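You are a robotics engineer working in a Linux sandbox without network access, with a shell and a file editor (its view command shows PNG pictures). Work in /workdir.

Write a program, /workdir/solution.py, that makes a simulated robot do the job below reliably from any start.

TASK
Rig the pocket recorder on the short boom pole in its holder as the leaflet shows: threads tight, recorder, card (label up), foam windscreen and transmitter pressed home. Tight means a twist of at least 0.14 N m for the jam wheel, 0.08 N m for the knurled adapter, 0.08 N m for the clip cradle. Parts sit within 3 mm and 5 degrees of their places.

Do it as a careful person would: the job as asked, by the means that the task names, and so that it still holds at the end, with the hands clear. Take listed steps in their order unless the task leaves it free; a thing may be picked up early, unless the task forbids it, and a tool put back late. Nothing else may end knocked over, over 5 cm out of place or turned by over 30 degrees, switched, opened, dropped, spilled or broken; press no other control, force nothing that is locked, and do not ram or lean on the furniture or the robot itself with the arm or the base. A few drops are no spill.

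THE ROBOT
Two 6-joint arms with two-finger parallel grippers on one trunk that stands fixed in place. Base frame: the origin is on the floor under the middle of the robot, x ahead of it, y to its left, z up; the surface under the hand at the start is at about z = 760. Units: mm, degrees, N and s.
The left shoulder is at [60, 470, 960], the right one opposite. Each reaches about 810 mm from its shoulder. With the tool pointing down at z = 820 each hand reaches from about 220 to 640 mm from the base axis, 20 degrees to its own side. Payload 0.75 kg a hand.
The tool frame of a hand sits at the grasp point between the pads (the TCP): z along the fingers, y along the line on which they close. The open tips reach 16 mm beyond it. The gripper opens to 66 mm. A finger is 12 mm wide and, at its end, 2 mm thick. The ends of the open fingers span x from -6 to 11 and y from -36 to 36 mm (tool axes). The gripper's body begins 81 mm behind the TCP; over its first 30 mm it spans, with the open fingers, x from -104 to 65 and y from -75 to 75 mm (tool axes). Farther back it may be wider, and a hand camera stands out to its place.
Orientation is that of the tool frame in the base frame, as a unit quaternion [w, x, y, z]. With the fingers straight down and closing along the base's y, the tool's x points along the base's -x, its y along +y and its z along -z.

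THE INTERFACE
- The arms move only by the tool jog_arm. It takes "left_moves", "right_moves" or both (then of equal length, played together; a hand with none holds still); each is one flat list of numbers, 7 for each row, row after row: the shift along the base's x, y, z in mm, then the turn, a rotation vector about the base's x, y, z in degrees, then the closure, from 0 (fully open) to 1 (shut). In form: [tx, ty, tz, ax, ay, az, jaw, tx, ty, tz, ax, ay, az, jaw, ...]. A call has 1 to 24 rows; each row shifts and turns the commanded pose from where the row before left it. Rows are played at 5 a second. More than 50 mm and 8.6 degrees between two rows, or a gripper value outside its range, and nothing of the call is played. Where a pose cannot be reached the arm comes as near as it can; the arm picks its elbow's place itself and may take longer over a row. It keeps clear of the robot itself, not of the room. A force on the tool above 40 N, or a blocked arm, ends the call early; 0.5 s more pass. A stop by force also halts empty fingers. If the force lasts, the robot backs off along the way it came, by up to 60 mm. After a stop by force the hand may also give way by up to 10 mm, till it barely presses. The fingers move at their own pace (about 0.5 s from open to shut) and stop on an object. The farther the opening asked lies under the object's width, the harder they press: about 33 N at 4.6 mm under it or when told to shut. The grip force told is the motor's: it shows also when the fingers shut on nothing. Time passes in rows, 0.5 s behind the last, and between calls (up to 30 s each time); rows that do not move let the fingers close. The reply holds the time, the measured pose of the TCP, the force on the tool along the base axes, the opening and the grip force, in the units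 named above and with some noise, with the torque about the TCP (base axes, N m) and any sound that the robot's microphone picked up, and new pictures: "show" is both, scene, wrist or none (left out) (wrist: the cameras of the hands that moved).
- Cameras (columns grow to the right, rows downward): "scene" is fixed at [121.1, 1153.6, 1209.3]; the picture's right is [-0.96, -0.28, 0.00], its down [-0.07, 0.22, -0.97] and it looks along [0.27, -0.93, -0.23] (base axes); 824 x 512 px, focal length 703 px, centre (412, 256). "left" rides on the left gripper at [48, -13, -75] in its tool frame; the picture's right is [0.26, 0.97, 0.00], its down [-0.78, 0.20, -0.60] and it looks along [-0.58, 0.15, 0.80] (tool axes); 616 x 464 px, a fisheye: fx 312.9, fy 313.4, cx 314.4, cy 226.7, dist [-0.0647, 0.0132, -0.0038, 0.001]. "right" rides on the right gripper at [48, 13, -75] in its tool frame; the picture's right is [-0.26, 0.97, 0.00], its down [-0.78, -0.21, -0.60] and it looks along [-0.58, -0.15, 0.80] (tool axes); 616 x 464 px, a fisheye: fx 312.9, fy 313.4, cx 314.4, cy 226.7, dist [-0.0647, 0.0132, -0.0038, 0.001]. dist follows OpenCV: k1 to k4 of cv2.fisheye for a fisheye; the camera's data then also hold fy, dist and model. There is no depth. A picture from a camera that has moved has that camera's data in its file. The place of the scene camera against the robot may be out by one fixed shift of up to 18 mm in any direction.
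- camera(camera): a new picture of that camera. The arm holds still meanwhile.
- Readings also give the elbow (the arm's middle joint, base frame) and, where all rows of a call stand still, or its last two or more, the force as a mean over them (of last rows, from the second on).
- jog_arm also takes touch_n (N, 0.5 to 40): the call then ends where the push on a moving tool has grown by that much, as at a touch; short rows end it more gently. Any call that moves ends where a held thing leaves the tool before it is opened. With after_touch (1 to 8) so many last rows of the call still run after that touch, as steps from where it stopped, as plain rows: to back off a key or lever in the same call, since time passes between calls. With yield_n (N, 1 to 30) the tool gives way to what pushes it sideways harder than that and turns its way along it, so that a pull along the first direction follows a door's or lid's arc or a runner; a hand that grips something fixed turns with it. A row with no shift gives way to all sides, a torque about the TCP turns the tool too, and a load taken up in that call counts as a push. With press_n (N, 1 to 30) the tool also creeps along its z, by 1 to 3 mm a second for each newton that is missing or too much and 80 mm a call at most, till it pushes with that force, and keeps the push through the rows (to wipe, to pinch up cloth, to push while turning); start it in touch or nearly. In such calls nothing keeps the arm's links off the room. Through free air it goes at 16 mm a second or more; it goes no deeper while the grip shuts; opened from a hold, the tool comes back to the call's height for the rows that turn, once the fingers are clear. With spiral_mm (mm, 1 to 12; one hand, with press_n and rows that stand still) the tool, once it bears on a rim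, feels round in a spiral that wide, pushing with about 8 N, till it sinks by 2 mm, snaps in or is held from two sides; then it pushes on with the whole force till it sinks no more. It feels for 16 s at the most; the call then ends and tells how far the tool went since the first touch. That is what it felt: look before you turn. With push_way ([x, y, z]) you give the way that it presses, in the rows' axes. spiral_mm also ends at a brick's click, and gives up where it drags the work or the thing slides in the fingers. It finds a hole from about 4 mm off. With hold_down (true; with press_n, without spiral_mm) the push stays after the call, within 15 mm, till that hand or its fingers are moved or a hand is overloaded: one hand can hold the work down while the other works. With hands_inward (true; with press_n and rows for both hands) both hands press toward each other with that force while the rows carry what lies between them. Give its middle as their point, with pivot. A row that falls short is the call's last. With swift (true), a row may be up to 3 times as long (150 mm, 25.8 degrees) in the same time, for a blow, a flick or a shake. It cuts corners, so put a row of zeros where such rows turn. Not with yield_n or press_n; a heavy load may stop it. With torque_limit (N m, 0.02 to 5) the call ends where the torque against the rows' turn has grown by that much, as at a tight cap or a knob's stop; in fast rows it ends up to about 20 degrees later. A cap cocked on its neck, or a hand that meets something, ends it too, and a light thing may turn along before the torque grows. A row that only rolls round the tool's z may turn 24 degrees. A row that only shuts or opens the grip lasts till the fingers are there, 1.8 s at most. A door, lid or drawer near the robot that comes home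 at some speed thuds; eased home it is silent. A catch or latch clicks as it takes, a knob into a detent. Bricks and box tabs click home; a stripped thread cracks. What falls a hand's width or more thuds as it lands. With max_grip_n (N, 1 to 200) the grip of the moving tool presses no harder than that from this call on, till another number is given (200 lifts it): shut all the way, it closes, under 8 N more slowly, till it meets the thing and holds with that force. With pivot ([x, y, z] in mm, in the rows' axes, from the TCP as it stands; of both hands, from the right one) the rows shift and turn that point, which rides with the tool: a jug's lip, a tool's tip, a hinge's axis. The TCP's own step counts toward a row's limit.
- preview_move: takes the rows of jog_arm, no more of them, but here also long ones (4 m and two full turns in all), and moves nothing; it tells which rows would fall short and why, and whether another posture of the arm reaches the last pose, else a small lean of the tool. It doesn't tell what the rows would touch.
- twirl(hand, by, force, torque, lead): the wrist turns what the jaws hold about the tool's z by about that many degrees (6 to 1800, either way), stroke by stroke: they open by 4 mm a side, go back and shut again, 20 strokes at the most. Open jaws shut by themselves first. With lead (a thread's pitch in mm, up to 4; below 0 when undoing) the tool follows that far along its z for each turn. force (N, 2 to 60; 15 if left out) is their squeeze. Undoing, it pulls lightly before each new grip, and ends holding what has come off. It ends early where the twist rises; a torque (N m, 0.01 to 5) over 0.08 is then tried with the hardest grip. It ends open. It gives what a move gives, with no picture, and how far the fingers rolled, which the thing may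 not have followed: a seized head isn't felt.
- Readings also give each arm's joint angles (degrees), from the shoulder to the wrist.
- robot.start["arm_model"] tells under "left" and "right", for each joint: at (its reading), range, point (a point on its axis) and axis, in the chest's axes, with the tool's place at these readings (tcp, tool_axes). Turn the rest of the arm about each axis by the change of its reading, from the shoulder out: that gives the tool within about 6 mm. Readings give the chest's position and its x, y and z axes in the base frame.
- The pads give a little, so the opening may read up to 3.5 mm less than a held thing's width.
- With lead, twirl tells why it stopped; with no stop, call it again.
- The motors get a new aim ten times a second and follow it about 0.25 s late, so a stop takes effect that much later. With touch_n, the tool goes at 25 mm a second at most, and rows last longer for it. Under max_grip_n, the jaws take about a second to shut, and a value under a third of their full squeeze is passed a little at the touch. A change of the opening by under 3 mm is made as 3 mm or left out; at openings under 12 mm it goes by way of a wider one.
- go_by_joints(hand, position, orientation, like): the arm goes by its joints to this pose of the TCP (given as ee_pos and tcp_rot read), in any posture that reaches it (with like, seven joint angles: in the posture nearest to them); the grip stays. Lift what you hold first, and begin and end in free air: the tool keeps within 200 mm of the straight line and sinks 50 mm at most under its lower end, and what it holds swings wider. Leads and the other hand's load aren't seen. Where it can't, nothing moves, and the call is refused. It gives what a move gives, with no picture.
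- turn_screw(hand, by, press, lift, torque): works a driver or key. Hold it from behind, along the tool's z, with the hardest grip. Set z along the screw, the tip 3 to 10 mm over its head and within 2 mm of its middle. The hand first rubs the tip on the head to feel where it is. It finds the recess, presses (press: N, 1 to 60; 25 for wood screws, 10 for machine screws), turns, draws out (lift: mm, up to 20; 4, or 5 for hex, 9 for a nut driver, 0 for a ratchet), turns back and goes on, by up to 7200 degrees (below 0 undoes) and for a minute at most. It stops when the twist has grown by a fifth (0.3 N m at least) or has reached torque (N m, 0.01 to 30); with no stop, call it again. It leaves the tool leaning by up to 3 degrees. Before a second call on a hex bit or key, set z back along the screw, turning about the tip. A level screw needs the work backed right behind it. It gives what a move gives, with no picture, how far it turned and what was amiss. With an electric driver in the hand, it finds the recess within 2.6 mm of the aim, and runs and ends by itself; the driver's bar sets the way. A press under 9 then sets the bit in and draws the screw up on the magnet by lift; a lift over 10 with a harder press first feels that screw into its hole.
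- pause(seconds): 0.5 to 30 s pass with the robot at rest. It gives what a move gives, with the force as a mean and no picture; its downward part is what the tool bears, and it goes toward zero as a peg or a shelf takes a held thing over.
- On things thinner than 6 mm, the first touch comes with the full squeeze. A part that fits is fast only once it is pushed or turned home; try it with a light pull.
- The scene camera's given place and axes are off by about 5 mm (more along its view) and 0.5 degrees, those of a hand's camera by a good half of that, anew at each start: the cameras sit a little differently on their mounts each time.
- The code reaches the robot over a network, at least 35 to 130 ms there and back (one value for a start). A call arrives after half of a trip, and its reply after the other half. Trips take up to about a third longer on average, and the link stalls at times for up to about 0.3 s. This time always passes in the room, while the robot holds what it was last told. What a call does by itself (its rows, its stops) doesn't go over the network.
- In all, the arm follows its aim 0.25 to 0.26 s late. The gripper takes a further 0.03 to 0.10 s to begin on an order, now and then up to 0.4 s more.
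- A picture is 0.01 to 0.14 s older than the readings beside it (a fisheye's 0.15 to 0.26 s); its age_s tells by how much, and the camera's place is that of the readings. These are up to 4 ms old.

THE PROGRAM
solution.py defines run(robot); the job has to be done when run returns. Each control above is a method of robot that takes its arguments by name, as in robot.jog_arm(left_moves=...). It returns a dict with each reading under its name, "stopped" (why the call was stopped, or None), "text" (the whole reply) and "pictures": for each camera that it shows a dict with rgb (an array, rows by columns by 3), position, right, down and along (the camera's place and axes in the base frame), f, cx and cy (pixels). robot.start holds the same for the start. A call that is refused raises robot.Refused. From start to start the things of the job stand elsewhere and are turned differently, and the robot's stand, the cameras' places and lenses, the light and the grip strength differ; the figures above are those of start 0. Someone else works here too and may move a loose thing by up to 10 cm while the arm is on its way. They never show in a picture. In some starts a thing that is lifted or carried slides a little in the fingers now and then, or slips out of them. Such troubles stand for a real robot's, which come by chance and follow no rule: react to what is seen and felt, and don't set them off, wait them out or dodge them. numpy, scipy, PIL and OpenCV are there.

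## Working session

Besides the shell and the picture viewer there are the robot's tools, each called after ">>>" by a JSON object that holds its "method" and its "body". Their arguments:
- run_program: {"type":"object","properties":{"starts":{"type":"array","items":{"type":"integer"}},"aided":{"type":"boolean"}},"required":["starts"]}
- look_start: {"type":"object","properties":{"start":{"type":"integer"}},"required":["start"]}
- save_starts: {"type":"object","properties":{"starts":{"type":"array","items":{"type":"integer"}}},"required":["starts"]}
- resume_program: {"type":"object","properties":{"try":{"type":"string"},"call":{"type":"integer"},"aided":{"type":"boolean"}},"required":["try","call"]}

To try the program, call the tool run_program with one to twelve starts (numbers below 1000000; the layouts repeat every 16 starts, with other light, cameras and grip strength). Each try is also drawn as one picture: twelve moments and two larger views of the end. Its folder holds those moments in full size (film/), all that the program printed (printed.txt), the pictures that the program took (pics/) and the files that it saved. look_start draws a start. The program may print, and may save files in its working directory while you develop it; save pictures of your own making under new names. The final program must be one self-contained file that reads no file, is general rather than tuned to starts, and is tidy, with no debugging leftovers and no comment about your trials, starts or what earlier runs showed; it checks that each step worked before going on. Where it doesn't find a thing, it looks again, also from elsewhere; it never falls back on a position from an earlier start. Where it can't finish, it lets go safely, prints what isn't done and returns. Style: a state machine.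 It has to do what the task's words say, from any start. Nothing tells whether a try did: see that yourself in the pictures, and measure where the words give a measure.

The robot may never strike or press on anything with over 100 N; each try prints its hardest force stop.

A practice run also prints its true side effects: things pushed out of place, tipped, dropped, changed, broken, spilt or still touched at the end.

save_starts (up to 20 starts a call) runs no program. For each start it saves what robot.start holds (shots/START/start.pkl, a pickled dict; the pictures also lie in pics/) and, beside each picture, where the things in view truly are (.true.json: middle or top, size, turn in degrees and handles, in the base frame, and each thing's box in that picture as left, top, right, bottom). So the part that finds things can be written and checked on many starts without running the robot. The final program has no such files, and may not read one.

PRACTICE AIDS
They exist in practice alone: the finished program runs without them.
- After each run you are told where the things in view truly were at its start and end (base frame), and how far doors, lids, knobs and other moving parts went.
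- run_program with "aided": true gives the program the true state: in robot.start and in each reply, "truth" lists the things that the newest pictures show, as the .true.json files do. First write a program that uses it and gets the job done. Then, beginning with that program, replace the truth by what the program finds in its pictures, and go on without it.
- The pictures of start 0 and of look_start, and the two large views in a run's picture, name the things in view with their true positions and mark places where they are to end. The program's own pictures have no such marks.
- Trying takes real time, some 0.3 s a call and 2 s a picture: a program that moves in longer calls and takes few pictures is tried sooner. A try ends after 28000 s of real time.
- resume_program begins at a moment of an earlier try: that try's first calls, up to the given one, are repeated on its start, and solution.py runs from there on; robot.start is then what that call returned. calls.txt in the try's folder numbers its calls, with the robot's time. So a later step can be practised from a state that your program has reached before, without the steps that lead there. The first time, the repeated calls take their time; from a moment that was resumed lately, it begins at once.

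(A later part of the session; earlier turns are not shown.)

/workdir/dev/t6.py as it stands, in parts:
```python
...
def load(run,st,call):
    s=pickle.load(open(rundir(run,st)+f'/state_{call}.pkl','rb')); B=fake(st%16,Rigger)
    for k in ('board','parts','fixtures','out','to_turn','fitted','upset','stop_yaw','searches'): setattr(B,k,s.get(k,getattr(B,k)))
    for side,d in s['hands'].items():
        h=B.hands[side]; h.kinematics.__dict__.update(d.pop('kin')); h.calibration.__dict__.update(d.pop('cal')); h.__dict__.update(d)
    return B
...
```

```bash
cd /workdir; cat src/85_pressing.py src/50_room.py
```

```text
# ----------------------------------------------------------------------------------------------------------------------
# The push fits
# ----------------------------------------------------------------------------------------------------------------------
class Port:
    """Where a part sits on its host, how far it goes in along its -z, how far out it stands at most once it is caught,
    the push that starts it, and the hardest push that the host stands without being held."""

    def __init__(self, host, home, depth, caught, touch, force):
        self.host, self.home, self.depth, self.caught, self.touch, self.force = host, home, depth, caught, touch, force


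PORTS = {"recorder": Port("cradle", pose((0.0, 9.8, CRADLE_FLOOR + 1.2)), 17.8, 13.8, 2.0, 28.0),
         "card": Port("recorder", pose(SLOT - 23.5 * EX, np.column_stack([EY, EZ, EX])), 23.5, 19.5, 1.5, 7.0),
         "foam": Port("recorder", pose((0.0, 56.0, 15.0), np.column_stack([-EX, EZ, EY])), 25.0, 21.0, 2.5, 11.0),
         "transmitter": Port("recorder", pose(JACK + (0.0, 13.8, 0.8), np.column_stack([EX, EZ, -EY])), 13.8, 7.3, 3.0, 5.0)}
# What is tried each time that a part stands at the rim of its port: a share of the starting push, and circles to rub in.
FEELING = ((0.0, ()), (0.3, ()), (1.0, ()), (1.0, (1.2,)), (1.0, (1.2, 2.4)), (1.4, (1.2,)), (1.4, ()), (1.4, ()))
FINGER_ENDS = corners((-0.8, 8.8), (-1.8, 1.8), (14.8,))


class Rigger(Screwer):
    def __init__(self, robot):
        super().__init__(robot)
        self.fitted, self.snapped, self.pressed = set(), set(), set()
        self.pops, self.jostled = 0, False

    def heard(self, sound):
        return sum(hand.sounds.count(sound) for hand in self.hands.values())

    def home(self, name):
        return self.parts[PORTS[name].host] @ PORTS[name].home

    def aimed(self, hand, out, offset=(0.0, 0.0)):
        """The tool frame that holds the load so far out of its home."""
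        return self.home(hand.load) @ pose((*offset, out)) @ inverse(hand.seat)

    def standing(self, name, frame):
        """How far a part stands out of its home, and how far beside the way there."""
        place = (inverse(self.home(name)) @ frame)[:3, 3]
        return place[2], norm(place[:2])

    def guided(self, hand):
        """A narrow port decides where the load runs; steering against that would only jam it."""
        return (inverse(self.home(hand.load)) @ hand.part)[:2, 3] * (0.7 if hand.load in ("card", "transmitter") else 0.0)

    def sight(self, hand, carried=False):
        """Look at the load, and in the same picture at the recorder if that is where the load goes.
        False if the recorder is not made out."""
        picture, name = self.inspect(hand, carried), hand.load
        if name == "recorder":
            return True
        seen = picture.tool @ inverse(hand.tool)
        covers = self.covers("recorder", "holder", "stud") + [(SHAPES[name], picture.tool @ hand.seat)]
        fit = Fit([picture], SHAPES["recorder"], seen @ self.parts["recorder"], loose(1.2, 0.2), (8, 6, 4, 3, 2, 2), covers)
        note('sight', step_to(seen @ self.parts["recorder"], fit.frame), round(fit.quality, 2), round(fit.seen, 2))
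        if fit.quality < 0.4 or fit.seen < (0.3 if name == "foam" else 0.08):
            return False
        self.parts["recorder"] = inverse(seen) @ fit.frame
        return True

    def feel_in(self, hand, offset, doubt):
        """Move the load on toward its port, and feel round for the mouth where it meets the rim. True once it is in."""
        name, port, point, way = hand.load, PORTS[hand.load], hand.seat[:3, 3], -self.home(hand.load)[:3, 2]
        stands, out = 0, self.standing(name, hand.part)[0]
        while stands < len(FEELING):
            share, circles = FEELING[stands]
            force = share * port.touch * (out < port.depth + doubt)
            if out > port.depth - 2.0:
                hand.plunge(self.aimed(hand, min(out - 1.0, port.depth - 0.5), offset), point, way, circles, force)
            else:
                hand.push(self.aimed(hand, 0.0, self.guided(hand)), point, way, force, min(port.depth - out, 3.5))
            rel(self, hand, 'enter %g %g' % (force, len(circles)))
            before, (out, beside) = out, self.standing(name, hand.part)
            stands += before - out < 0.6
            if out < port.caught:
                self.inspect(hand)
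                out, beside = self.standing(name, hand.part)
                if out < port.caught + 1.0:
                    return beside < 4.0
                stands += 1
        return False

    def enter(self, hand):
        """Bring the load into the mouth of its port. A miss may turn the rig, so it has to be seen before another try."""
        depth, way = PORTS[hand.load].depth, -self.home(hand.load)[:3, 2]
        self.travel(hand, hand.calibration.joints(self.aimed(hand, depth + 22.0)))
        self.sight(hand, carried=True)
        for attempt in range(4):
            offset = self.random.normal(0.0, 0.4 * attempt, 2)
            hand.slide(self.aimed(hand, depth + 12.0), 4.0)
            if not self.sight(hand) and attempt > 0:
                break
            hand.settle(self.aimed(hand, depth + 7.0), hand.seat[:3, 3], way, across=0.6, tries=4)
            self.sight(hand)
            hand.settle(self.aimed(hand, depth + 3.5, offset), hand.seat[:3, 3], way, across=0.4, tries=4)
            rel(self, hand, 'near')
            if self.feel_in(hand, offset, 3.0 + 1.5 * attempt):
                return
            self.back_out(hand)
        raise Trouble("the %s did not go into its place" % hand.load)

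    def back_out(self, hand):
        """Draw the load clear of its port again."""
        length = PORTS[hand.load].depth + 12.0 - self.standing(hand.load, hand.part)[0]
        self.jostled = True
        hand.relax()
        hand.slide(shifted(hand.tool, length * self.home(hand.load)[:3, 2]), 4.0, free=False)

    def insert(self, name):
        """Fetch a part and start it in its port."""
        if self.jostled:
            self.free_hands()
            (self.measure_recorder if "recorder" in self.fitted else self.tighten_cradle)()
            self.jostled = False
        if name != "recorder":
            self.keep_tight(False)
        if name not in self.fitted:
            self.snapped.discard(name)
            self.pressed.discard(name)
            way = [self.home(name) @ pose(out * EZ) for out in (PORTS[name].depth + 22.0, PORTS[name].depth, 0.0)]
            self.enter(self.fetch(name, np.array([way]), (PORTS[name].host, "cradle"))[0])

    def line_up(self, hand):
        """Lower the recorder to the cradle's floor so that it misses the lip at the tail."""
        for _ in range(4):
            hand.settle(self.aimed(hand, 5.0), hand.seat[:3, 3], across=0.6)
            for _ in range(2):
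                hand.plunge(self.aimed(hand, 1.0), hand.seat[:3, 3], -EZ)
                rel(self, hand, 'lined')
            if abs((inverse(self.home("recorder")) @ hand.part)[1, 3]) < 1.0:
                break

    def press(self, hand, name, goal, point):
        """Push a point of the tool on toward its place, harder where it stands, till the part snaps, leaves its way
        or stands the hardest push."""
        port, way = PORTS[name], -self.home(name)[:3, 2]
        force, snaps, miss = 0.5 * port.touch, self.heard("snap"), hand.miss(goal, point)[:3]
        while force <= port.force and miss @ way > -4.0 and norm(np.cross(miss, way)) < 5.0 and self.heard("snap") == snaps:
            hand.push(goal, point, way, force, np.clip(miss @ way, 1.0, 3.0))
            before, miss = miss, hand.miss(goal, point)[:3]
            note('press %g' % force, CALLS[0], round(miss @ way, 1), miss - (miss @ way) * way, 'F', hand.force, hand.gap)
            force += max(1.0, port.force / 10.0) * ((before - miss) @ way < 0.7)

    def touch(self, hand, name, way):
        """Set the shut finger tips on the outer end of a fitted part. Gives their place and the point that touches.
        The card's thin end is met only with level fingers, best with their width upright."""
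        azimuth, lean, spin = corners(np.arange(0, 360, 15), np.arange(30, 91, 10), np.arange(0, 360, 45)).T
        turns, thin = tool_turns(azimuth, lean, spin), name == "card"
        turns = turns[(turns[:, :, 2] @ way > 0.55) & (np.abs(turns[:, 2, :2]).max(axis=1) >= 0.99 * thin)]
        leads = np.exp(way @ turns @ FINGER_ENDS.T)
        tips = leads @ FINGER_ENDS / leads.sum(axis=1, keepdims=True)

        def tools():
            end = apply(self.parts[name], solid_points(name)[:, 2].max() * EZ)
            return pose(end - (turns @ tips[..., None])[..., 0], turns)

        steps = np.stack([shifted(tools(), -back * way) for back in (30.0, -5.0)], axis=1)
        ease = self.ease(hand, steps, 0.0, self.boxes(name)) + 1.5 * turns[:, :, 2] @ way + thin * np.abs(turns[:, 2, 0])
        best = ease.argmax()
        if not np.isfinite(ease[best]):
            raise Trouble("the %s hand does not reach the %s" % (hand.side, name))
        note('touch', hand.side, turns[best][:, 2], turns[best][:, 0], ease[best])
        self.out.add(hand.side)
        self.go(hand, hand.calibration.joints(steps[best, 0]), 0.0)
        self.refit(name, [hand.look()], 1.5, 2.0)
        goal, tip = tools()[best], tips[best]
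        hand.slide(shifted(goal, -8.0 * way), 5.0)
        hand.settle(shifted(goal, -4.0 * way), tip, way, across=1.0, angle=3.0)
        for _ in range(2):
            hand.plunge(goal, tip, way, force=1.0)
            note('touched', hand.miss(goal, tip), hand.force)
        return goal, tip

    def press_card(self, hand):
        """Push on the card's end with the shut finger tips, which leaves it free to run straight."""
        way = -self.home("card")[:3, 2]
        self.make_way(hand)
        goal, tip = self.touch(hand, "card", way)
        self.press(hand, "card", shifted(goal, self.standing("card", self.parts["card"])[0] * way), tip)
        hand.relax()
        hand.slide(shifted(hand.tool, -30.0 * way))

    def press_between(self):
        """Push the transmitter with the left finger tips while the right ones hold the rig against that at its nose."""
        left, right, way = self.hands["left"], self.hands["right"], -self.home("transmitter")[:3, 2]
        snaps = self.heard("snap")
        self.make_way(right)
        nose, tail = self.touch(right, "foam", -way), self.touch(left, "transmitter", way)
        hardest, force = min(24.0, left.strongest(tail[1], way), right.strongest(nose[1], way) + 4.0), 2.0
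        while force < hardest and self.heard("snap") == snaps and not (left.stopped or right.stopped):
            force = min(force + 2.5, hardest)
            right.push(*nose, -way, force - 4.0, 1.0)
            left.push(*tail, way, force, 1.0)
            note('between', CALLS[0], round(force, 1), right.miss(*nose)[:3], right.force, left.miss(*tail)[:3], left.force)
            if max(norm(right.miss(*nose)[:3]), norm(left.miss(*tail)[:3])) > 14.0:
                break
        for force in np.arange(force - 7.0, 0.0, -5.0):
            for hand, contact, sense in ((left, tail, 1.0), (right, nose, -1.0)):
                hand.push(*contact, sense * way, force, 0.0)
        left.relax()
        right.relax()
        left.slide(shifted(left.tool, -30.0 * way))
        right.slide(shifted(right.tool, 30.0 * way))

    def measure_recorder(self):
        """Look at the recorder in its cradle and at the stud below it, and take the cradle's turn from it."""
        frame, pictures, self.jostled = self.parts["recorder"], [], False
        for _ in range(2):
            pictures = self.views(apply(frame, middle_of("recorder")), 160.0, 2, pictures, elevation=50.0,
                                  without=("cradle", *PORTS))
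            covers = [(SHAPES[name], frame @ PORTS[name].home) for name in self.fitted - {"recorder"}]
            fit = self.fit_near(pictures, SHAPES["recorder"], frame, loose((2.0, 2.0, 3.0), (1.5, 1.5, 4.0)), covers)
            if fit.quality > 0.25:
                for name in self.fitted - {"recorder"}:
                    self.parts[name] = fit.frame @ inverse(frame) @ self.parts[name]
                self.parts["recorder"] = fit.frame
                self.parts["cradle"] = self.on_stud(THREADS["cradle"].home, yaw_of(fit.frame))
                stack = self.fit_stack(pictures, ("wheel", "adapter"), self.covers("holder", "stud", "wheel", "adapter"))
                if stack.quality > 0.3:
                    self.move_stud(stack.frame[:3, 3])
                note('recorder', step_to(self.home("recorder"), fit.frame), round(yaw_of(fit.frame), 1), round(fit.quality, 2), 'stack', stack.frame[:2, 3], round(stack.quality, 2))
                return
        self.fitted.discard("recorder")
        self.pressed.discard("recorder")
        raise Lost("the recorder was not seen in the cradle")

    def measure_fit(self, name):
        """Look at a part in its port, and tell how far it is from its home."""
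        self.measure_recorder()
        if name == "recorder":
            out, beside = self.standing(name, self.parts[name])
            return max(out, 0.4 * beside)
        home, pictures = self.home(name), []
        for _ in range(2):
            pictures = self.views(apply(home, 30.0 * EZ if name == "card" else middle_of(name)), 150.0, 2, pictures,
                                  elevation=50.0, without=("cradle", "recorder", name))
            fit = max((Fit(pictures, SHAPES[name], home @ pose(out * EZ), loose((1.5, 1.5, 3.0), 1.5),
                           (14, 10, 7, 5, 3, 2, 2), [(SHAPES["recorder"], self.parts["recorder"])])
                       for out in np.arange(-2.0, PORTS[name].depth, 3.0)), key=lambda fit: fit.support)
            note('fit', name, step_to(self.home(name), fit.frame), round(fit.quality, 2))
            if fit.quality > 0.25:
                self.parts[name] = fit.frame
                return self.standing(name, fit.frame)[0]
        self.fitted.discard(name)
        raise Lost("the %s was not seen in its place" % name)

    def is_home(self, name, pressed_twice):
        """A part is home if it has snapped and looks so; without the snap only after two pushes, and if it is very near."""
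        out = self.measure_fit(name)
        return out < 2.5 if name in self.snapped else pressed_twice and abs(out) < 1.0

    def press_home(self, name):
        """Press a started part home and see that it is there. One that was let go is taken anew or pushed on its end."""
        if name in self.pressed:
            return
        (hand, grip), again = self.holds[name], name in self.fitted
        if hand.load != name:
            self.free_hands()
        snaps, thuds = self.heard("snap"), self.heard("thud")
        if hand.load or not self.is_home(name, False):
            if not hand.load and name in ("recorder", "foam"):
                self.fitted.discard(name)
                self.take(hand, name, grip, WIDTHS[name])
            if hand.load:
                if name == "recorder":
                    self.line_up(hand)
                self.press(hand, name, self.aimed(hand, 0.0, self.guided(hand)), hand.seat[:3, 3])
                if name == "transmitter" and self.heard("pop") > self.pops:
                    self.back_out(hand)
                    raise Lost("the recorder gave way to the plug")
                self.release(hand)
            elif name == "card":
                self.press_card(hand)
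            self.fitted.add(name)
            if name == "transmitter" and (self.heard("snap"), self.heard("thud")) == (snaps, thuds):
                self.press_between()
            if self.heard("snap") > snaps:
                self.snapped.add(name)
            if not self.is_home(name, again):
                raise Lost("the %s is not home" % name)
        self.pressed.add(name)
        if name == "recorder":
            self.pops = self.heard("pop")

    def keep_tight(self, always):
        """A push on one part may have undone the recorder's clip or the cradle's thread: see to that."""
        out, beside = self.standing("recorder", self.parts["recorder"])
        if "recorder" not in self.pressed or self.heard("pop") > self.pops or out > 2.5 or beside > 5.0:
            self.pressed.discard("recorder")
            self.snapped.discard("recorder")
            raise Lost("the recorder has come loose")
        if always or self.cradle_to_turn() > 2.0:
            self.crank(("cradle", *self.fitted))
            self.measure_recorder()
            if self.cradle_to_turn() > 4.0:
                raise Trouble("the cradle is not at its stop")
# ----------------------------------------------------------------------------------------------------------------------
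# What the arms must keep clear of
# ----------------------------------------------------------------------------------------------------------------------
BOUNDS = {"wheel": [((-24, 24), (-10, 10), (0, 9.5)), ((-10, 10), (-24, 24), (0, 9.5)), ((-19, 19), (-19, 19), (0, 9.5))],
          "adapter": [((-9, 9), (-9, 9), (0, 24))],
          "cradle": [((-29.5, 29.5), (-50, -16), (16, 39)), ((-26, 26), (-16, 15), (0, 20)),
                     ((-20, 20), (15, 46), (16, 20))],
          "recorder": [((-26, 26), (-55, 55), (0, 31)), ((-21, 21), (55, 82), (3, 27))],
          "card": [((-12, 12), (-1, 1), (0, 32))],
          "foam": [((-29, 29), (-21, 21), (0, 48))],
          "transmitter": [((-10, 10), (-8, 8), (14, 54)), ((-2, 2), (-2, 2), (0, 14))],
          "holder": [((-55, 55), (-54, 310), (0, 6.6)), ((-14, 14), (-14, 14), (28, 57)), ((-19, 19), (129, 152), (0, 44)),
                     ((-23, 23), (272, 297), (0, 44)), ((0, 0), (10, 230), (42.5, 42.5), 13.5),
                     ((0, 0), (48, 100), (42.5, 42.5), 17.0), ((0, 0), (230, 368), (42.5, 42.5), 18.0)],
          "stud": [((-8.5, 8.5), (-8.5, 8.5), (50, STUD_SHOULDER)), ((-5, 5), (-5, 5), (50, STUD_TOP))]}
# Where the holder and what it carries leave little room for a hand.
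OVERHANG = [((-5, 5), (-40, 376), (0, 150))]


def boxes_at(frame, spans):
    """Boxes as (frame of the middle, half sizes, padding), from three ranges each and perhaps a rounded padding."""
    return [(frame @ pose(np.mean(span[:3], axis=1)), np.ptp(span[:3], axis=1) / 2.0, sum(span[3:])) for span in spans]


def fur_box(near_side):
    """The fur windscreen behind the board begins no nearer than a part that has rolled toward it."""
    return boxes_at(np.eye(4), [((near_side, 900), (-170, 55), (0, 100))])


def surroundings(board):
    """The things behind and beside the board, the leaning leaflet, and the robot's own stand."""
    return (boxes_at(np.eye(4), [((240, 900), (-2000, 2000), (0, 108)), ((115, 900), (-2000, -480), (0, 108)),
                                 ((135, 900), (500, 2000), (0, 30))])
            + boxes_at(pose((158, 0, TABLE_LEVEL), about(1, 25)), [((0, 400), (50, 580), (0, 305))])
            + boxes_at(pose(-board), [((-300, 190), (-700, 700), (0, 850)), ((-60, 170), (-580, -360), (0, 900)),
                                      ((-60, 170), (360, 580), (0, 900))]))


FLOORS = boxes_at(np.eye(4), [((-2000, 2000), (-2000, 2000), (-200, TABLE_LEVEL)),
                              np.c_[np.r_[-BOARD_HALF - 3.0, -200.0], np.r_[BOARD_HALF + 3.0, 0.0]]])


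def hand_balls(gap):
    """Balls (x, y, z, radius) in the tool frame that enclose fingers, body and cameras."""
    half = gap / 2
    fingers = [(0.3, half + 1, 14.5, 1.2), (7.7, half + 1, 14.5, 1.2), (-1, half + 3, 7, 2.7), (8, half + 3, 7, 2.7),
               (-2, half + 5, -1, 4.2), (8, half + 5, -1, 4.2), (-5, half + 8, -14, 6.5), (9, half + 8, -14, 6.5),
               (-10, half + 13, -32, 10), (10, half + 13, -32, 10), (-16, half + 17, -56, 13), (17, half + 16, -52, 13),
               (0, 58, -98, 22), (0, 25, -98, 24), (48, 12, -86, 19)]
    body = [(45, 0, -112, 24), (-82, 0, -104, 25), (-85, 0, -130, 30), (-45, 0, -115, 30), (0, 0, -140, 42),
            (0, 0, -200, 45)]
    return np.array(fingers + [(x, -y, z, r) for x, y, z, r in fingers] + body)


def load_balls(name, seat):
    """Small balls along the edges of a held part, in the tool frame."""
    points = np.vstack([corners(*((low, (low + high) / 2, high) for low, high in span)) for span in BOUNDS[name]])
    return np.c_[apply(seat, points), np.zeros(len(points))]


def clearance(points, radii, boxes):
    """Least gap between sets of balls (... x n x 3) and boxes."""
    columns = np.ascontiguousarray(points.reshape(-1, 3).T, np.float32)
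    least = np.full(columns.shape[1], 1e3, np.float32)
    for frame, half, padding in boxes:
        back = inverse(frame).astype(np.float32)
        beyond = np.abs(back[:3, :3] @ columns + back[:3, 3:]) - half[:, None].astype(np.float32)
        gap = np.sqrt((np.maximum(beyond, 0.0) ** 2).sum(axis=0)) + np.minimum(beyond.max(axis=0), 0.0)
        least = np.minimum(least, gap - padding)
    return (least.reshape(points.shape[:-1]) - radii).min(axis=-1)


def room_for(frames, balls, boxes):
    return clearance(apply(frames, balls[:, :3]), balls[:, 3], boxes)
```

```bash
cd /workdir; cat src/10_geometry.py; cat dev/rec.py dev/x.py dev/build.py; cat dev/n.sh dev/s.sh
```

```text
"""Rig the pocket recorder on the short boom pole.

All planning is done in the frame of the work board (origin in the middle of its top, x away from the robot, z up).
The board's printed grid tells where a hand camera truly is; parts are found by fitting their outlines.
Units are mm, degrees, N and s.
"""
import math

import cv2
import numpy as np
from scipy.spatial import ConvexHull, cKDTree
from scipy.spatial.transform import Rotation

# ----------------------------------------------------------------------------------------------------------------------
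# Geometry
# ----------------------------------------------------------------------------------------------------------------------
EX, EY, EZ = np.eye(3)


class Trouble(Exception):
    """A step did not work; it may be tried again."""


class Lost(Trouble):
    """A part has left the fingers, or the place where it was put."""


class Slid(Trouble):
    """A part sits so badly in the fingers that it has to be set down and taken anew."""


def norm(v):
    return np.linalg.norm(v, axis=-1)


def unit(v):
    v = np.asarray(v, float)
    return v / (norm(v)[..., None] + 1e-12)


def wrap(degrees):
    return (np.asarray(degrees) + 180.0) % 360.0 - 180.0


def turn(vector):
    """Rotation matrix of a rotation vector in degrees."""
    return cv2.Rodrigues(np.radians(np.asarray(vector, float)))[0]


def turn_of(matrix):
    """Rotation vector in degrees of a rotation matrix."""
    return np.degrees(Rotation.from_matrix(matrix).as_rotvec())


def about(axis, degrees):
    """Rotation matrices about coordinate axis 0, 1 or 2, for one angle or an array of angles."""
    angle = np.radians(np.asarray(degrees, float))
    i, j = (axis + 1) % 3, (axis + 2) % 3
    out = np.zeros(angle.shape + (3, 3))
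    out[..., axis, axis] = 1.0
    out[..., i, i] = out[..., j, j] = np.cos(angle)
    out[..., j, i] = np.sin(angle)
    out[..., i, j] = -np.sin(angle)
    return out


def pose(position=(0.0, 0.0, 0.0), rotation=None):
    """Homogeneous matrices from positions and rotations."""
    position = np.asarray(position, float)
    rotation = np.eye(3) if rotation is None else np.asarray(rotation, float)
    out = np.zeros(np.broadcast_shapes(position.shape[:-1], rotation.shape[:-2]) + (4, 4))
    out[..., :3, :3] = rotation
    out[..., :3, 3] = position
    out[..., 3, 3] = 1.0
    return out


def inverse(frame):
    back = np.swapaxes(frame[..., :3, :3], -1, -2)
    return pose(-(back @ frame[..., :3, 3:])[..., 0], back)


def apply(frame, points):
    return np.asarray(points, float) @ np.swapaxes(frame[..., :3, :3], -1, -2) + (
        frame[:3, 3] if frame.ndim == 2 else frame[..., None, :3, 3])


def shifted(frame, shift):
    return pose(shift) @ frame


def nudged(frame, step):
    """A frame moved by six numbers (shift and rotation vector) given in its own axes."""
    return frame @ pose(step[:3], turn(step[3:]))


def step_to(frame, other):
    """The six numbers that nudge one frame into another."""
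    local = inverse(frame) @ other
    return np.r_[local[:3, 3], turn_of(local[:3, :3])]


def swung(frame, centre, vector):
    """A frame turned about a point by a rotation vector."""
    return pose(centre, turn(vector)) @ pose(-np.asarray(centre, float)) @ frame


def flat(x, y, z, yaw):
    return pose((x, y, z), about(2, yaw))


def yaw_of(frame):
    return math.degrees(math.atan2(frame[1, 0], frame[0, 0]))


def jacobian(function, x, delta=0.01):
    value = function(x)
    return value, np.stack([(function(x + delta * e) - value) / delta for e in np.eye(len(x))], axis=-1)


class Kinematics:
    """Closed-form model of one arm. Both arms use the joint signs of an arm whose roll axes point outward."""
    JOINTS = [0, 1, 3, 4, 5, 6]

    def __init__(self, model, chest):
        at = np.array(model["at"])[self.JOINTS]
        points = np.array(model["point"])[self.JOINTS] + np.array(chest)
        axes = np.array(model["axis"])[self.JOINTS]
        self.sign = np.ones(6)
        self.sign[0] = np.sign(axes[0, 2])
        self.sign[3] = np.sign(axes[3] @ (points[4] - points[2]))
        self.sign[5] = np.sign(axes[5] @ np.array(model["tool_axes"][2]))
        self.limits = np.sort(np.array(model["range"])[self.JOINTS] * self.sign[:, None], axis=1)
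        self.shoulder = points[1]
        upper = points[2] - points[1]
        self.upper, self.fore = norm(upper), norm(points[4] - points[2])
        self.tool = norm(np.array(model["tcp"]) + np.array(chest) - points[4])
        heading = math.radians(at[0] * self.sign[0])
        ahead = upper[0] * math.cos(heading) + upper[1] * math.sin(heading)
        self.crank = math.degrees(math.atan2(ahead, upper[2])) - at[1]

    def elbow_and_wrist(self, q):
        waist = about(2, q[..., 0])
        elbow = self.shoulder + self.upper * (waist @ about(1, q[..., 1] + self.crank))[..., 2]
        forearm = waist @ about(1, q[..., 1] + q[..., 2])
        return elbow, elbow + self.fore * forearm[..., 2], forearm

    def forward(self, q):
        _, wrist, forearm = self.elbow_and_wrist(q)
        rotation = forearm @ about(2, q[..., 3]) @ about(1, q[..., 4]) @ about(2, q[..., 5])
        return pose(wrist + self.tool * rotation[..., 2], rotation)

    def backward(self, frame):
        """Joint angles for tool frames, always with the wrist bent the same way. Beyond reach the arm is stretched."""
        rotation = frame[..., :3, :3]
        reach = frame[..., :3, 3] - self.tool * rotation[..., 2] - self.shoulder
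        cosine = (norm(reach) ** 2 - self.upper ** 2 - self.fore ** 2) / (2 * self.upper * self.fore)
        bend = np.arccos(np.clip(cosine, -1.0, 1.0))
        waist = np.degrees(np.arctan2(reach[..., 1], reach[..., 0]))
        lift = np.degrees(np.arctan2(norm(reach[..., :2]), reach[..., 2])
                          - np.arctan2(self.fore * np.sin(bend), self.upper + self.fore * np.cos(bend))) - self.crank
        elbow = np.degrees(bend) + self.crank
        rest = np.swapaxes(about(2, waist) @ about(1, lift + elbow), -1, -2) @ rotation
        roll = np.degrees(np.arctan2(rest[..., 1, 2], rest[..., 0, 2]))
        pitch = np.degrees(np.arccos(np.clip(rest[..., 2, 2], -1.0, 1.0)))
        spin = np.degrees(np.arctan2(rest[..., 2, 1], -rest[..., 2, 0]))
        return np.stack([waist, lift, elbow, roll, pitch, spin], axis=-1)

    def slack(self, q):
        """Degrees to the nearest joint limit; elbow and wrist count from bends that still steer well."""
        margin = np.minimum(q - self.limits[:, 0], self.limits[:, 1] - q).min(axis=-1)
        return np.minimum(margin, np.minimum(q[..., 2] - self.crank - 16.0, q[..., 4] - 10.0))

    def read(self, reply, side):
        """Joint angles from all the rounded readings of a reply."""
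        coarse = np.array(reply[side + "_joint angles"])[self.JOINTS] * self.sign
        w, x, y, z = reply[side + "_tcp_rot"]
        told = pose(reply[side + "_ee_pos"], Rotation.from_quat([x, y, z, w]).as_matrix())
        weight = np.array([10.0, 10.0, 10.0, 15.0, 15.0, 15.0])
        error, slope = jacobian(lambda q: step_to(told, self.forward(q)) * weight, coarse)
        return coarse - np.linalg.solve(slope.T @ slope + 20.0 ** 2 * np.eye(6), slope.T @ error)


import pickle, time, traceback
LOG = []
_out = open('notes.txt', 'w')
np.set_printoptions(linewidth=200, suppress=True, precision=1)


def tilt_of(frame):
    return math.degrees(math.acos(np.clip(frame[2, 2], -1.0, 1.0)))


def note(*a):
    print(*a, file=_out, flush=True)


_look = Hand.look


def _logged_look(self, cells=0):
    guess = self.tool @ self.calibration.mount
    p = _look(self, cells)
    LOG.append(dict(side=self.side, rgb=p.rgb, lens=dict(f=p.focal[0], fy=p.focal[1], cx=p.centre[0], cy=p.centre[1], dist=p.dist),
                    frame=p.frame, tool=p.tool, located=p.located, gap=self.gap, gain=self.gain, q=self.q, load=self.load, seat=self.seat,
                    call=CALLS[0], time=self.robot.last.get('time', 0), truth=self.robot.last.get('truth')))
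    note('look', len(LOG) - 1, 'call', CALLS[0], self.side, p.located, small_steps(guess, p.frame))
    return p


Hand.look = _logged_look
CALLS = [0]


class Counted:
    def __init__(self, robot):
        self.robot, self.start, self.Refused, self.last = robot, robot.start, robot.Refused, robot.start

    def __getattr__(self, name):
        def call(**k):
            CALLS[0] += 1
            r = getattr(self.robot, name)(**k)
            self.__dict__['last'] = r
            t = [l for l in r['text'].split('\n') if not (l.startswith(('time', 'left_', 'right_', 'chest', 'stops so')) or 'joints allow' in l)]
            if name != 'camera' and (t or r.get('stopped')):
                note('   call', CALLS[0], name, r.get('stopped'), t)
            return r
        return call


def off_truth(B, name, frame):
    """fitted middle minus true centre, fitted and true tilt"""
    for t in LOG[-1].get('truth') or []:
        if t['name'] == NAMES[name]:
            pts = apply(frame, solid_points(name))
            return 'TRUTH %s tilt %d/%d' % (apply(frame, middle_of(name)) + TRUE_BOARD(ROBOT[0]) - t['centre'], tilt_of(frame), t['tilt'])
    return ''


def dump():
    for e in LOG:
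        if not isinstance(e['rgb'], bytes):
            e['rgb'] = cv2.imencode('.png', e['rgb'])[1].tobytes()
    pickle.dump(LOG, open('log.pkl', 'wb'))
    pickle.dump(READS, open('reads.pkl', 'wb'))


_run = run


def experiment(robot):
    ROBOT.append(robot)
    if 'STATE' in globals():
        B = restore(robot, STATE)
        B.__class__ = Rigger
        print('stuck', work(B, B.extra['state']))
        for side in list(B.out): B.park(B.hands[side])
    else:
        _run(robot)


ROBOT, TW = [], []


def enter_state(B, state):
    B.extra = dict(state=state)
    if CALLS[0] and 'truth' in ROBOT[0].start:
        r = ROBOT[0].camera(camera=list(B.out)[0])
        for t in r.get('truth', []):
            if t['name'] in [NAMES[k] for k in NAMES if k in PREVIOUS[0] or (k == 'adapter' and 'tighten the cradle' == PREVIOUS[0]) or (k == 'cradle' and 'press' in PREVIOUS[0])]: note('   TRUE', t['name'], t['centre'], t['yaw'], t['tilt'])
    PREVIOUS[0] = state
    checkpoint(B, state)


PREVIOUS = ['']


def run(robot):
    try:
        experiment(Counted(robot))
    except Exception:
        note(traceback.format_exc())
        print(traceback.format_exc()[-600:])
    dump()


def state_of(B):
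    return dict(fur_side=B.fur_side, board=B.board, parts=B.parts, fixtures=B.fixtures, out=B.out, to_turn=B.to_turn, fitted=B.fitted, pressed=B.pressed, snapped=B.snapped, pops=B.pops, jostled=B.jostled, upset=B.upset, searches=B.searches, slides=B.slides, doubts=B.doubts, stop_yaw=B.stop_yaw, holds={k: (h.side, g) for k, (h, g) in B.holds.items()}, extra=getattr(B, 'extra', {}),
                hands={s: {k: v for k, v in h.__dict__.items() if k not in ('robot', 'reply', 'calibration', 'kinematics')}
                       | dict(cal={k: v for k, v in h.calibration.__dict__.items() if k != 'kinematics'}, kin=h.kinematics.__dict__)
                       for s, h in B.hands.items()})


def checkpoint(B, tag=''):
    pickle.dump(state_of(B), open('state_%d.pkl' % CALLS[0], 'wb'))
    note('CHECKPOINT', CALLS[0], tag)


def restore(robot, text):
    import base64, zlib
    s = pickle.loads(zlib.decompress(base64.b64decode(text)))
    B = Bench.__new__(Bench)
    B.board, B.parts, B.fixtures, B.out, B.extra = s['board'], s['parts'], s['fixtures'], s['out'], s['extra']
    B.random, B.hands, B.pictures = np.random.default_rng(1), {}, []
    for side, d in s['hands'].items():
        h = B.hands[side] = Hand.__new__(Hand)
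        h.kinematics = Kinematics.__new__(Kinematics)
        h.kinematics.__dict__.update(d.pop('kin'))
        h.calibration = Calibration.__new__(Calibration)
        h.calibration.__dict__.update(d.pop('cal'), kinematics=h.kinematics)
        h.__dict__.update(d, robot=robot)
    CALLS[0] = RESUMED_AT
    B.to_turn = s.get('to_turn', {'wheel': 1380.0})
    B.fitted, B.slides, B.stop_yaw = s.get('fitted', set()), s['slides'], s['stop_yaw']
    B.pressed, B.pops, B.snapped = s['pressed'], s['pops'], s.get('snapped', set())
    B.jostled = s.get('jostled', False)
    B.fur_side = s.get("fur_side", 142.0)
    B.doubts = s.get('doubts', dict.fromkeys(WIDTHS, 0))
    B.upset, B.searches = s.get('upset', set()), s.get('searches', dict.fromkeys(WIDTHS, 0))
    B.holds = {k: (B.hands[side], g) for k, (side, g) in s.get('holds', {}).items()}
    return B


def true_of(robot, B, name):
    for t in robot.camera(camera='scene').get('truth', []):
        if name in t['name']:
            return np.array(t['centre']) - TRUE_BOARD(robot), t['yaw'], t['tilt']


def TRUE_BOARD(robot, keep=[]):
    if not keep:
        for t in robot.start.get('truth', []) + robot.robot.camera(camera='scene')['truth']:
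            if t['name'] == 'work board':
                keep.append(np.array([t['centre'][0], t['centre'][1], 771.0]))
    return keep[0]


READS = []
_send = Hand.send


def _logged_send(self, *a, **k):
    r = _send(self, *a, **k)
    READS.append(dict(side=self.side, call=CALLS[0], q=self.q, aim=self.aim, force=self.force, moment=self.moment, gap=self.gap))
    return r


Hand.send = _logged_send
def tr(robot, name, cam='right'):
    r = robot.camera(camera=cam)
    for t in r['truth']:
        if t['name'] in [NAMES.get(n, n) for n in name.split()]:
            note('   TRUE', t['name'], t['centre'], t['yaw'], t['tilt'])


NAMES = {'wheel': 'jam wheel', 'adapter': 'knurled adapter', 'cradle': 'clip cradle', 'recorder': 'pocket recorder', 'card': 'recorder card',
         'foam': 'foam windscreen', 'transmitter': 'plug-in transmitter', 'pole': 'short boom pole'}


def sh(h, tag):
    note(tag, 'c', CALLS[0], 'part', (h.tool @ h.seat)[:3, 3], 'tilt %.1f' % tilt_of(h.tool @ h.seat), 'yaw %.1f' % yaw_of(h.tool @ h.seat), 'F', h.force, 'spin %.2f' % (h.moment @ h.tool[:3, 2]), 'Mz %.2f' % h.moment[2], 'gap', h.gap)


def rel(B, h, tag):
    note(tag, CALLS[0], step_to(B.home(h.load), h.part), 'F', h.force, h.gap)
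import glob,sys,base64,zlib
parts=[open(f).read() for f in sorted(glob.glob('/workdir/src/*.py'))]
for f in sys.argv[1:]:
    if ':' in f:
        run,call=f.split(':'); d=glob.glob(f'/workdir/runs/{run}*')[0]
        parts.append('RESUMED_AT=%s\nSTATE=%r'%(call,base64.b64encode(zlib.compress(open(f'{d}/state_{call}.pkl','rb').read())).decode()))
    else: parts.append(open(f).read())
open('/workdir/solution.py','w').write('\n\n\n'.join(p.strip('\n') for p in parts)+'\n')
#!/bin/bash
d=/workdir/runs/$1; [ -d $d ] || d=$(ls -d /workdir/runs/${1:-}* | tail -1)
grep -v -e '^look.*True' -e tight/ $d/notes.txt | sed 's/np.float64//g;s/None//;s/  */ /g;s/ spin.*gap/ gap/' | cut -c1-${2:-150}
#!/bin/bash
# summary of a run: states with call numbers, troubles, stops
for d in /workdir/runs/${1}_*; do echo "== $(basename $d) $(grep -c CHECKPOINT $d/notes.txt) states; last: $(grep CHECKPOINT $d/notes.txt | tail -1 | cut -c12-)"; grep -e TROUBLE -e '^   call' -e Error $d/notes.txt | grep -v "None \['heard: snap'\]" | sed 's/(the readings.*//; s/; the commanded.*//' | cut -c1-${2:-150} | head -${3:-12}; done
```

```bash
cd /workdir; head -30 runs/060_start127/calls.txt | cut -c1-400; head -20 runs/060_start127/notes.txt | cut -c1-300; ls runs/060_start127 | head -20; ls shots | head -50
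```

```text
1 2.0 s jog_arm
2 4.9 s jog_arm
3 5.7 s go_by_joints
4 6.8 s jog_arm
5 7.5 s go_by_joints
6 8.5 s jog_arm
7 9.2 s go_by_joints
8 10.2 s jog_arm
9 11.2 s jog_arm
10 12.9 s jog_arm
11 13.8 s jog_arm
12 13.9 s camera
13 15.1 s jog_arm
14 15.8 s go_by_joints
15 16.8 s jog_arm
16 17.6 s go_by_joints
17 18.5 s jog_arm
18 19.3 s go_by_joints
19 20.3 s jog_arm
20 21.2 s jog_arm
21 23.0 s jog_arm
22 23.9 s jog_arm
23 24.0 s camera
24 25.5 s jog_arm
25 26.2 s go_by_joints
26 27.6 s jog_arm
27 28.4 s go_by_joints
28 29.3 s jog_arm
29 30.1 s go_by_joints
30 31.1 s jog_arm
CHECKPOINT 0 find the parts
   call 2 jog_arm None ["left hand out of reach, approached as far as the arm can: row 12 (row 12: the arm would meet the robot's body; short by 8.0 mm and 2.0 degrees)"]
   call 4 jog_arm None ["left hand out of reach, approached as far as the arm can: row 2 (row 2: the arm would meet the robot's body; short by 31.0 mm and 4.0 degrees)"]
   call 6 jog_arm None ["left hand out of reach, approached as far as the arm can: row 2 (row 2: the arm would meet the robot's body; short by 32.0 mm and 4.0 degrees)"]
TROUBLE 7 find the parts no place to look from 
CHECKPOINT 12 find the parts
   call 13 jog_arm None ["left hand out of reach, approached as far as the arm can: row 3 (row 3: the arm would meet the robot's body; short by 23.0 mm and 1.0 degrees)"]
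   call 15 jog_arm None ["left hand out of reach, approached as far as the arm can: row 2 (row 2: the arm would meet the robot's body; short by 35.0 mm and 6.0 degrees)"]
   call 17 jog_arm None ["left hand out of reach, approached as far as the arm can: row 2 (row 2: the arm would meet the robot's body; short by 18.0 mm and 2.0 degrees)"]
TROUBLE 18 find the parts no place to look from 
CHECKPOINT 23 find the parts
   call 24 jog_arm None ["left hand out of reach, approached as far as the arm can: row 4 (row 4: the arm would meet the robot's body; short by 16.0 mm and 4.0 degrees)"]
   call 26 jog_arm None ["left hand out of reach, approached as far as the arm can: row 4 (row 4: the arm would meet the robot's body; short by 8.0 mm and 6.0 degrees)"]
   call 28 jog_arm None ["left hand out of reach, approached as far as the arm can: row 2 (row 2: the arm would meet the robot's body; short by 13.0 mm and 6.0 degrees)"]
TROUBLE 29 find the parts no place to look from 
CHECKPOINT 34 find the parts
   call 35 jog_arm None ["left hand out of reach, approached as far as the arm can: row 6 (row 6: the arm would meet the robot's body; short by 8.0 mm and 4.0 degrees)"]
   call 37 jog_arm None ["left hand out of reach, approached as far as the arm can: row 2 (row 2: the arm would meet the robot's body; short by 12.0 mm and 6.0 degrees)"]
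   call 39 jog_arm None ["left hand out of reach, approached as far as the arm can: row 2 (row 2: the arm would meet the robot's body; short by 27.0 mm and 4.0 degrees)"]
TROUBLE 40 find the parts no place to look from 
calls.txt
film
film.png
log.pkl
notes.txt
pics
printed.txt
reads.pkl
solution.py
state_0.pkl
state_100.pkl
state_12.pkl
state_23.pkl
state_34.pkl
state_45.pkl
state_56.pkl
state_67.pkl
state_78.pkl
state_89.pkl
0
1
10
11
12
13
14
15
2
3
4
5
6
7
8
9
```

```bash
cd /workdir/dev; cat lib.py | head -60; python - <<'E'
import pickle,numpy as np
np.set_printoptions(precision=1,suppress=True,linewidth=200)
R=pickle.load(open('/workdir/runs/060_start127/reads.pkl','rb'))
for r in R[:30]: print(r['side'],r['call'],r['q'],r['aim'],r['force'])
s=pickle.load(open('/workdir/runs/060_start127/state_0.pkl','rb'))
print(s['board'])
for k,h in s['hands'].items(): print(k,h['q'],h['kin'])
E
```

```text
import glob,pickle,json,os,sys,time
for _f in sorted(glob.glob('/workdir/src/*.py')): exec(compile(open(_f).read(),_f,'exec'))
from tools import sheet,save,zoom,truth,start
np.set_printoptions(linewidth=200,suppress=True,precision=2)
def told(d): return pose(d['position'],Rotation.from_matrix(np.column_stack([d['right'],d['down'],d['along']])).as_matrix())
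def oldlog(run): return pickle.load(open(glob.glob(f'/workdir/runs/{run}*/log.pkl')[0],'rb'))
def pics(name='loc004'):
    out=[]
    for e in pickle.load(open(f'/workdir/dev/{name}.pkl','rb')):
        P=Picture(e['data']); P.frame=e['frame']; P.e=e; out.append(P)
    return out
def plane(P,frame,u0,u1,v0,v1,res,gamma=1.0,tick=10):
    """picture resampled on the xy plane of frame"""
    us=np.arange(u0,u1,res); vs=np.arange(v1,v0,-res); U,V=np.meshgrid(us,vs)
    px=P.pixels(apply(frame,np.stack([U,V,0*U],-1).reshape(-1,3))).reshape(U.shape+(2,)).astype(np.float32)
    im=cv2.remap(P.rgb,px[...,0],px[...,1],cv2.INTER_CUBIC); im=(255*(im/255.)**gamma).astype(np.uint8)
    for u in range(int(math.ceil(u0/tick))*tick,int(u1),tick):
        x=int((u-u0)/res); cv2.line(im,(x,0),(x,8),(255,255,0),1); cv2.putText(im,str(u),(x-10,20),0,0.38,(255,255,0),1,cv2.LINE_AA)
        for v in range(int(math.ceil(v0/tick))*tick,int(v1),tick): im[max(0,int((v1-v)/res)-1):int((v1-v)/res)+1,max(0,x-1):x+1]=(255,0,255)
    for v in range(int(math.ceil(v0/tick))*tick,int(v1),tick):
        y=int((v1-v)/res); cv2.line(im,(0,y),(8,y),(255,255,0),1); cv2.putText(im,str(v),(10,y+4),0,0.38,(255,255,0),1,cv2.LINE_AA)
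    return im
def draw(P,items,z=3,size=None,gamma=0.8,reach=2,covers=()):
    """zoomed overlay of [(pieces,frame)]"""
    Es=[Edges(P,p,f,reach,covers) for p,f in items]; Es=[e for e in Es if e.count]
    px=np.vstack([e.pixels for e in Es]) if Es else np.array([[0,0],[616,464]]); c=(px.min(0)+px.max(0))/2
    size=size or 400; z=min(6,size/(np.ptp(px,axis=0).max()+24)); o=c-size/2/z
    M=np.array([[1/z,0,o[0]],[0,1/z,o[1]]]); im=cv2.warpAffine(P.rgb,M,(size,size),flags=cv2.INTER_CUBIC|cv2.WARP_INVERSE_MAP)
    im=(255*(im/255.)**gamma).astype(np.uint8)
    for e in Es:
        for p,s,of in zip(e.pixels,e.strength,e.offset):
            u=((p-o)*z*4).round().astype(int); cv2.circle(im,tuple(map(int,u)),4,(0,255,255) if s>.25 and abs(of)<1 else (255,0,255),-1,cv2.LINE_AA,2)
    return im
def balance(P):
    g=is_green(P.soft); P.soft=P.soft*(np.array([140,180,148])/np.median(P.soft[g],axis=0)).astype(np.float32)
def rundir(run,st=None): return sorted(glob.glob(f'/workdir/runs/{run:03d}_start{st if st is not None else "*"}'))[0]
_LOG={}
def logpics(run,st=None,lo=0,hi=1e9):
    out=[]
    if (run,st) not in _LOG: _LOG.clear(); _LOG[run,st]=pickle.load(open(rundir(run,st)+'/log.pkl','rb'))
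    for e in _LOG[run,st]:
        if not lo<=e['call']<=hi: continue
        P=Picture(dict(rgb=cv2.imdecode(np.frombuffer(e['rgb'],np.uint8),1),**e['lens'])); P.e=e
        P.frame,P.tool,P.located=e['frame'],e['tool'],e['located']; P.soft=P.soft*e['gain']
        P.fingers=P.hidden=paint(P,finger_pieces(e['gap']),P.tool,3); out.append(P)
    return out
NAMES={'wheel':'jam wheel','adapter':'knurled adapter','cradle':'clip cradle','recorder':'pocket recorder','card':'recorder card','foam':'foam windscreen','transmitter':'plug-in transmitter'}
def true_places(st):
    T=truth(st%16); b=np.array(T['work board']['centre'],float); b[2]=771
    return {k:(np.array(T[v]['centre'])-b,T[v]['yaw'],T[v]['tilt']) for k,v in NAMES.items()}
def note(*a): print(*a)
def off_truth(*a): return ''
class FakeRobot:
    def __init__(s,st): s.start=start(st)
def true_frames(st):
    T=true_places(st); out={}
    out['holder']=flat(75.3,.2,0,0); out['stud']=flat(75.3,.2,0,0)
    def put(n,up,yaw_dir,axis):
        F=resting(n,up,T[n][0][:2],0.0); d=F[:3,axis]; out[n]=squared_up(n,resting(n,up,T[n][0][:2],yaw_dir-math.degrees(math.atan2(d[1],d[0]))))
    put('wheel',EZ,0,0); put('adapter',EY,T['adapter'][1]-90,2); put('cradle',TAIL_DOWN if T['cradle'][2]>10 else EZ,T['cradle'][1]+90,1)
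right 1 [-18.3 -13.8 110.6  -0.3  83.1 -18.1] [-18.7 -14.9 110.5   0.   83.  -18.7] [ 3.4 -0.1  1.7]
left 3 [ 45.8 -51.1 144.1   2.6 104.4  -9.9] [ 45.8 -51.1 143.6   2.6 104.4  -9.9] [2.2 0.6 1.5]
left 5 [ 45.4 -51.6 144.2   2.4 104.4 -10.2] [ 45.4 -51.6 143.7   2.4 104.4 -10.2] [0.9 0.6 2.8]
left 7 [ 45.3 -52.2 144.4   2.5 104.4 -10.2] [ 45.3 -52.2 143.9   2.5 104.4 -10.2] [3.1 0.7 1.2]
left 8 [ 45.2 -52.2 144.4   2.5 104.3 -10.5] [ 45.3 -52.2 143.9   2.5 104.4 -10.2] [-1.8  0.3  0.7]
left 9 [ 45.2 -52.2 144.4   2.5 104.3 -10.5] [ 45.3 -52.2 143.9   2.5 104.4 -10.2] [-2.2  0.5 -0.5]
left 10 [ 44.1 -48.6 135.1   2.1 110.3 -11.4] [ 44.  -48.4 134.    2.1 110.6 -11.5] [-2.3 -1.5 -4.2]
left 11 [ 44.1 -48.5 135.1   2.1 110.3 -11.4] [ 43.9 -48.1 134.    1.9 110.5 -11.6] [-2.4 -0.7 -3. ]
left 14 [ 33.3 -53.4 140.7  -0.4 109.5 -21.8] [ 33.3 -53.4 140.2  -0.4 109.5 -21.8] [0.7 3.3 2.4]
left 16 [ 33.6 -54.4 141.2  -0.2 109.4 -20.9] [ 33.6 -54.4 140.7  -0.2 109.4 -20.9] [2.  1.4 2.4]
left 18 [ 34.  -54.7 141.5   0.2 109.1 -20.4] [ 34.  -54.6 141.    0.2 109.1 -20.4] [ 2.4 -0.7  2.6]
left 19 [ 34.  -54.5 141.5   0.2 109.1 -20.4] [ 34.  -54.6 141.    0.2 109.1 -20.4] [-1.3 -1.3  0.9]
left 20 [ 34.  -54.5 141.5   0.2 109.1 -20.4] [ 34.  -54.6 141.    0.2 109.1 -20.4] [-1.1 -2.2 -0.5]
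left 21 [ 33.9 -50.2 132.    0.2 114.6 -20.5] [ 34.  -50.  130.9   0.2 114.9 -20.5] [-0.9 -2.2 -3.1]
left 22 [ 33.9 -50.2 131.8   0.2 114.7 -20.5] [ 34.  -49.7 130.9   0.2 114.7 -20.5] [-0.6 -2.5 -3.1]
left 25 [ 19.9 -49.4 141.8  -2.2 108.6 -20.1] [ 19.9 -49.4 141.2  -2.2 108.6 -20.1] [-0.5 -0.4  2.8]
left 27 [  5.7 -47.3 143.5  -3.5 105.6 -18.9] [  5.7 -47.3 142.9  -3.5 105.6 -18.9] [0.5 1.3 2.3]
left 29 [  5.3 -47.5 143.5  -3.6 105.4 -18.9] [  5.3 -47.5 143.   -3.6 105.4 -18.9] [2.2 1.  2.7]
left 30 [  5.3 -47.4 143.5  -3.6 105.3 -18.6] [  5.3 -47.5 143.   -3.6 105.4 -18.9] [-0.9  0.2  0.1]
left 31 [  5.3 -47.4 143.5  -3.6 105.3 -18.6] [  5.3 -47.5 143.   -3.6 105.4 -18.9] [-2.  -0.2  0.1]
left 32 [  6.4 -43.7 134.3  -3.1 111.3 -17.6] [  6.7 -43.5 133.1  -3.1 111.6 -17.5] [-1.6 -1.2 -2.5]
left 33 [  6.4 -43.7 134.2  -3.1 111.3 -17.6] [  6.7 -43.3 133.2  -2.9 111.4 -17.4] [-2.  -2.6 -2.9]
left 36 [ -6.8 -53.7 143.5  -4.5 107.9  -2.9] [ -6.8 -53.6 142.9  -4.5 107.9  -2.9] [ 1.8 -1.4  3.2]
left 38 [ -6.9 -54.2 143.6  -4.4 107.7  -2.4] [ -6.9 -54.1 143.1  -4.4 107.7  -2.4] [ 0.7 -2.4  2.6]
left 40 [ -6.7 -53.9 143.6  -4.1 107.6  -2.1] [ -6.7 -53.8 143.1  -4.1 107.6  -2.1] [-0.1 -1.3  1.7]
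left 41 [ -6.5 -53.9 143.6  -4.1 107.5  -1.8] [ -6.7 -53.8 143.1  -4.1 107.6  -2.1] [-0.8 -1.7  1.1]
left 42 [ -6.5 -53.9 143.6  -4.1 107.5  -1.8] [ -6.7 -53.8 143.1  -4.1 107.6  -2.1] [-1.  -1.9 -0.8]
left 43 [ -4.9 -49.8 134.3  -3.5 113.   -0.3] [ -4.6 -49.5 133.1  -3.4 113.5  -0.2] [-2.5 -0.7 -3.4]
left 44 [ -4.9 -49.8 134.2  -3.5 113.2  -0.3] [ -4.6 -49.3 133.2  -3.3 113.2  -0.1] [-2.6 -0.3 -3.5]
left 47 [  0.7 -50.1 143.7  -3.6 107.6   1.4] [  0.7 -50.1 143.1  -3.6 107.6   1.4] [2.2 1.5 2.7]
[ 78.3  88.3 771. ]
right [  1.7  -7.3 100.    0.   88.5   1.6] {'sign': array([1., 1., 1., 1., 1., 1.]), 'limits': array([[-175.,  175.],
       [-104.,   70.],
       [   2.,  178.],
       [-175.,  175.],
       [-105.,  126.],
       [-175.,  175.]]), 'shoulder': array([  60.1, -470. ,  959.9]), 'upper': np.float64(305.80878012248115), 'fore': np.float64(299.95888051531335), 'tool': np.float64(199.7381786239176), 'crank': np.float64(11.231680537299631)}
left [ 0.  -3.8 99.5 -0.  85.5  0.3] {'sign': array([-1.,  1.,  1., -1.,  1., -1.]), 'limits': array([[-175.,  175.],
       [-104.,   70.],
       [   2.,  178.],
       [-175.,  175.],
       [-105.,  126.],
       [-175.,  175.]]), 'shoulder': array([ 60.1, 470. , 959.9]), 'upper': np.float64(305.887201432162), 'fore': np.float64(300.0833217624732), 'tool': np.float64(199.74005607288694), 'crank': np.float64(11.217249505383453)}
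```

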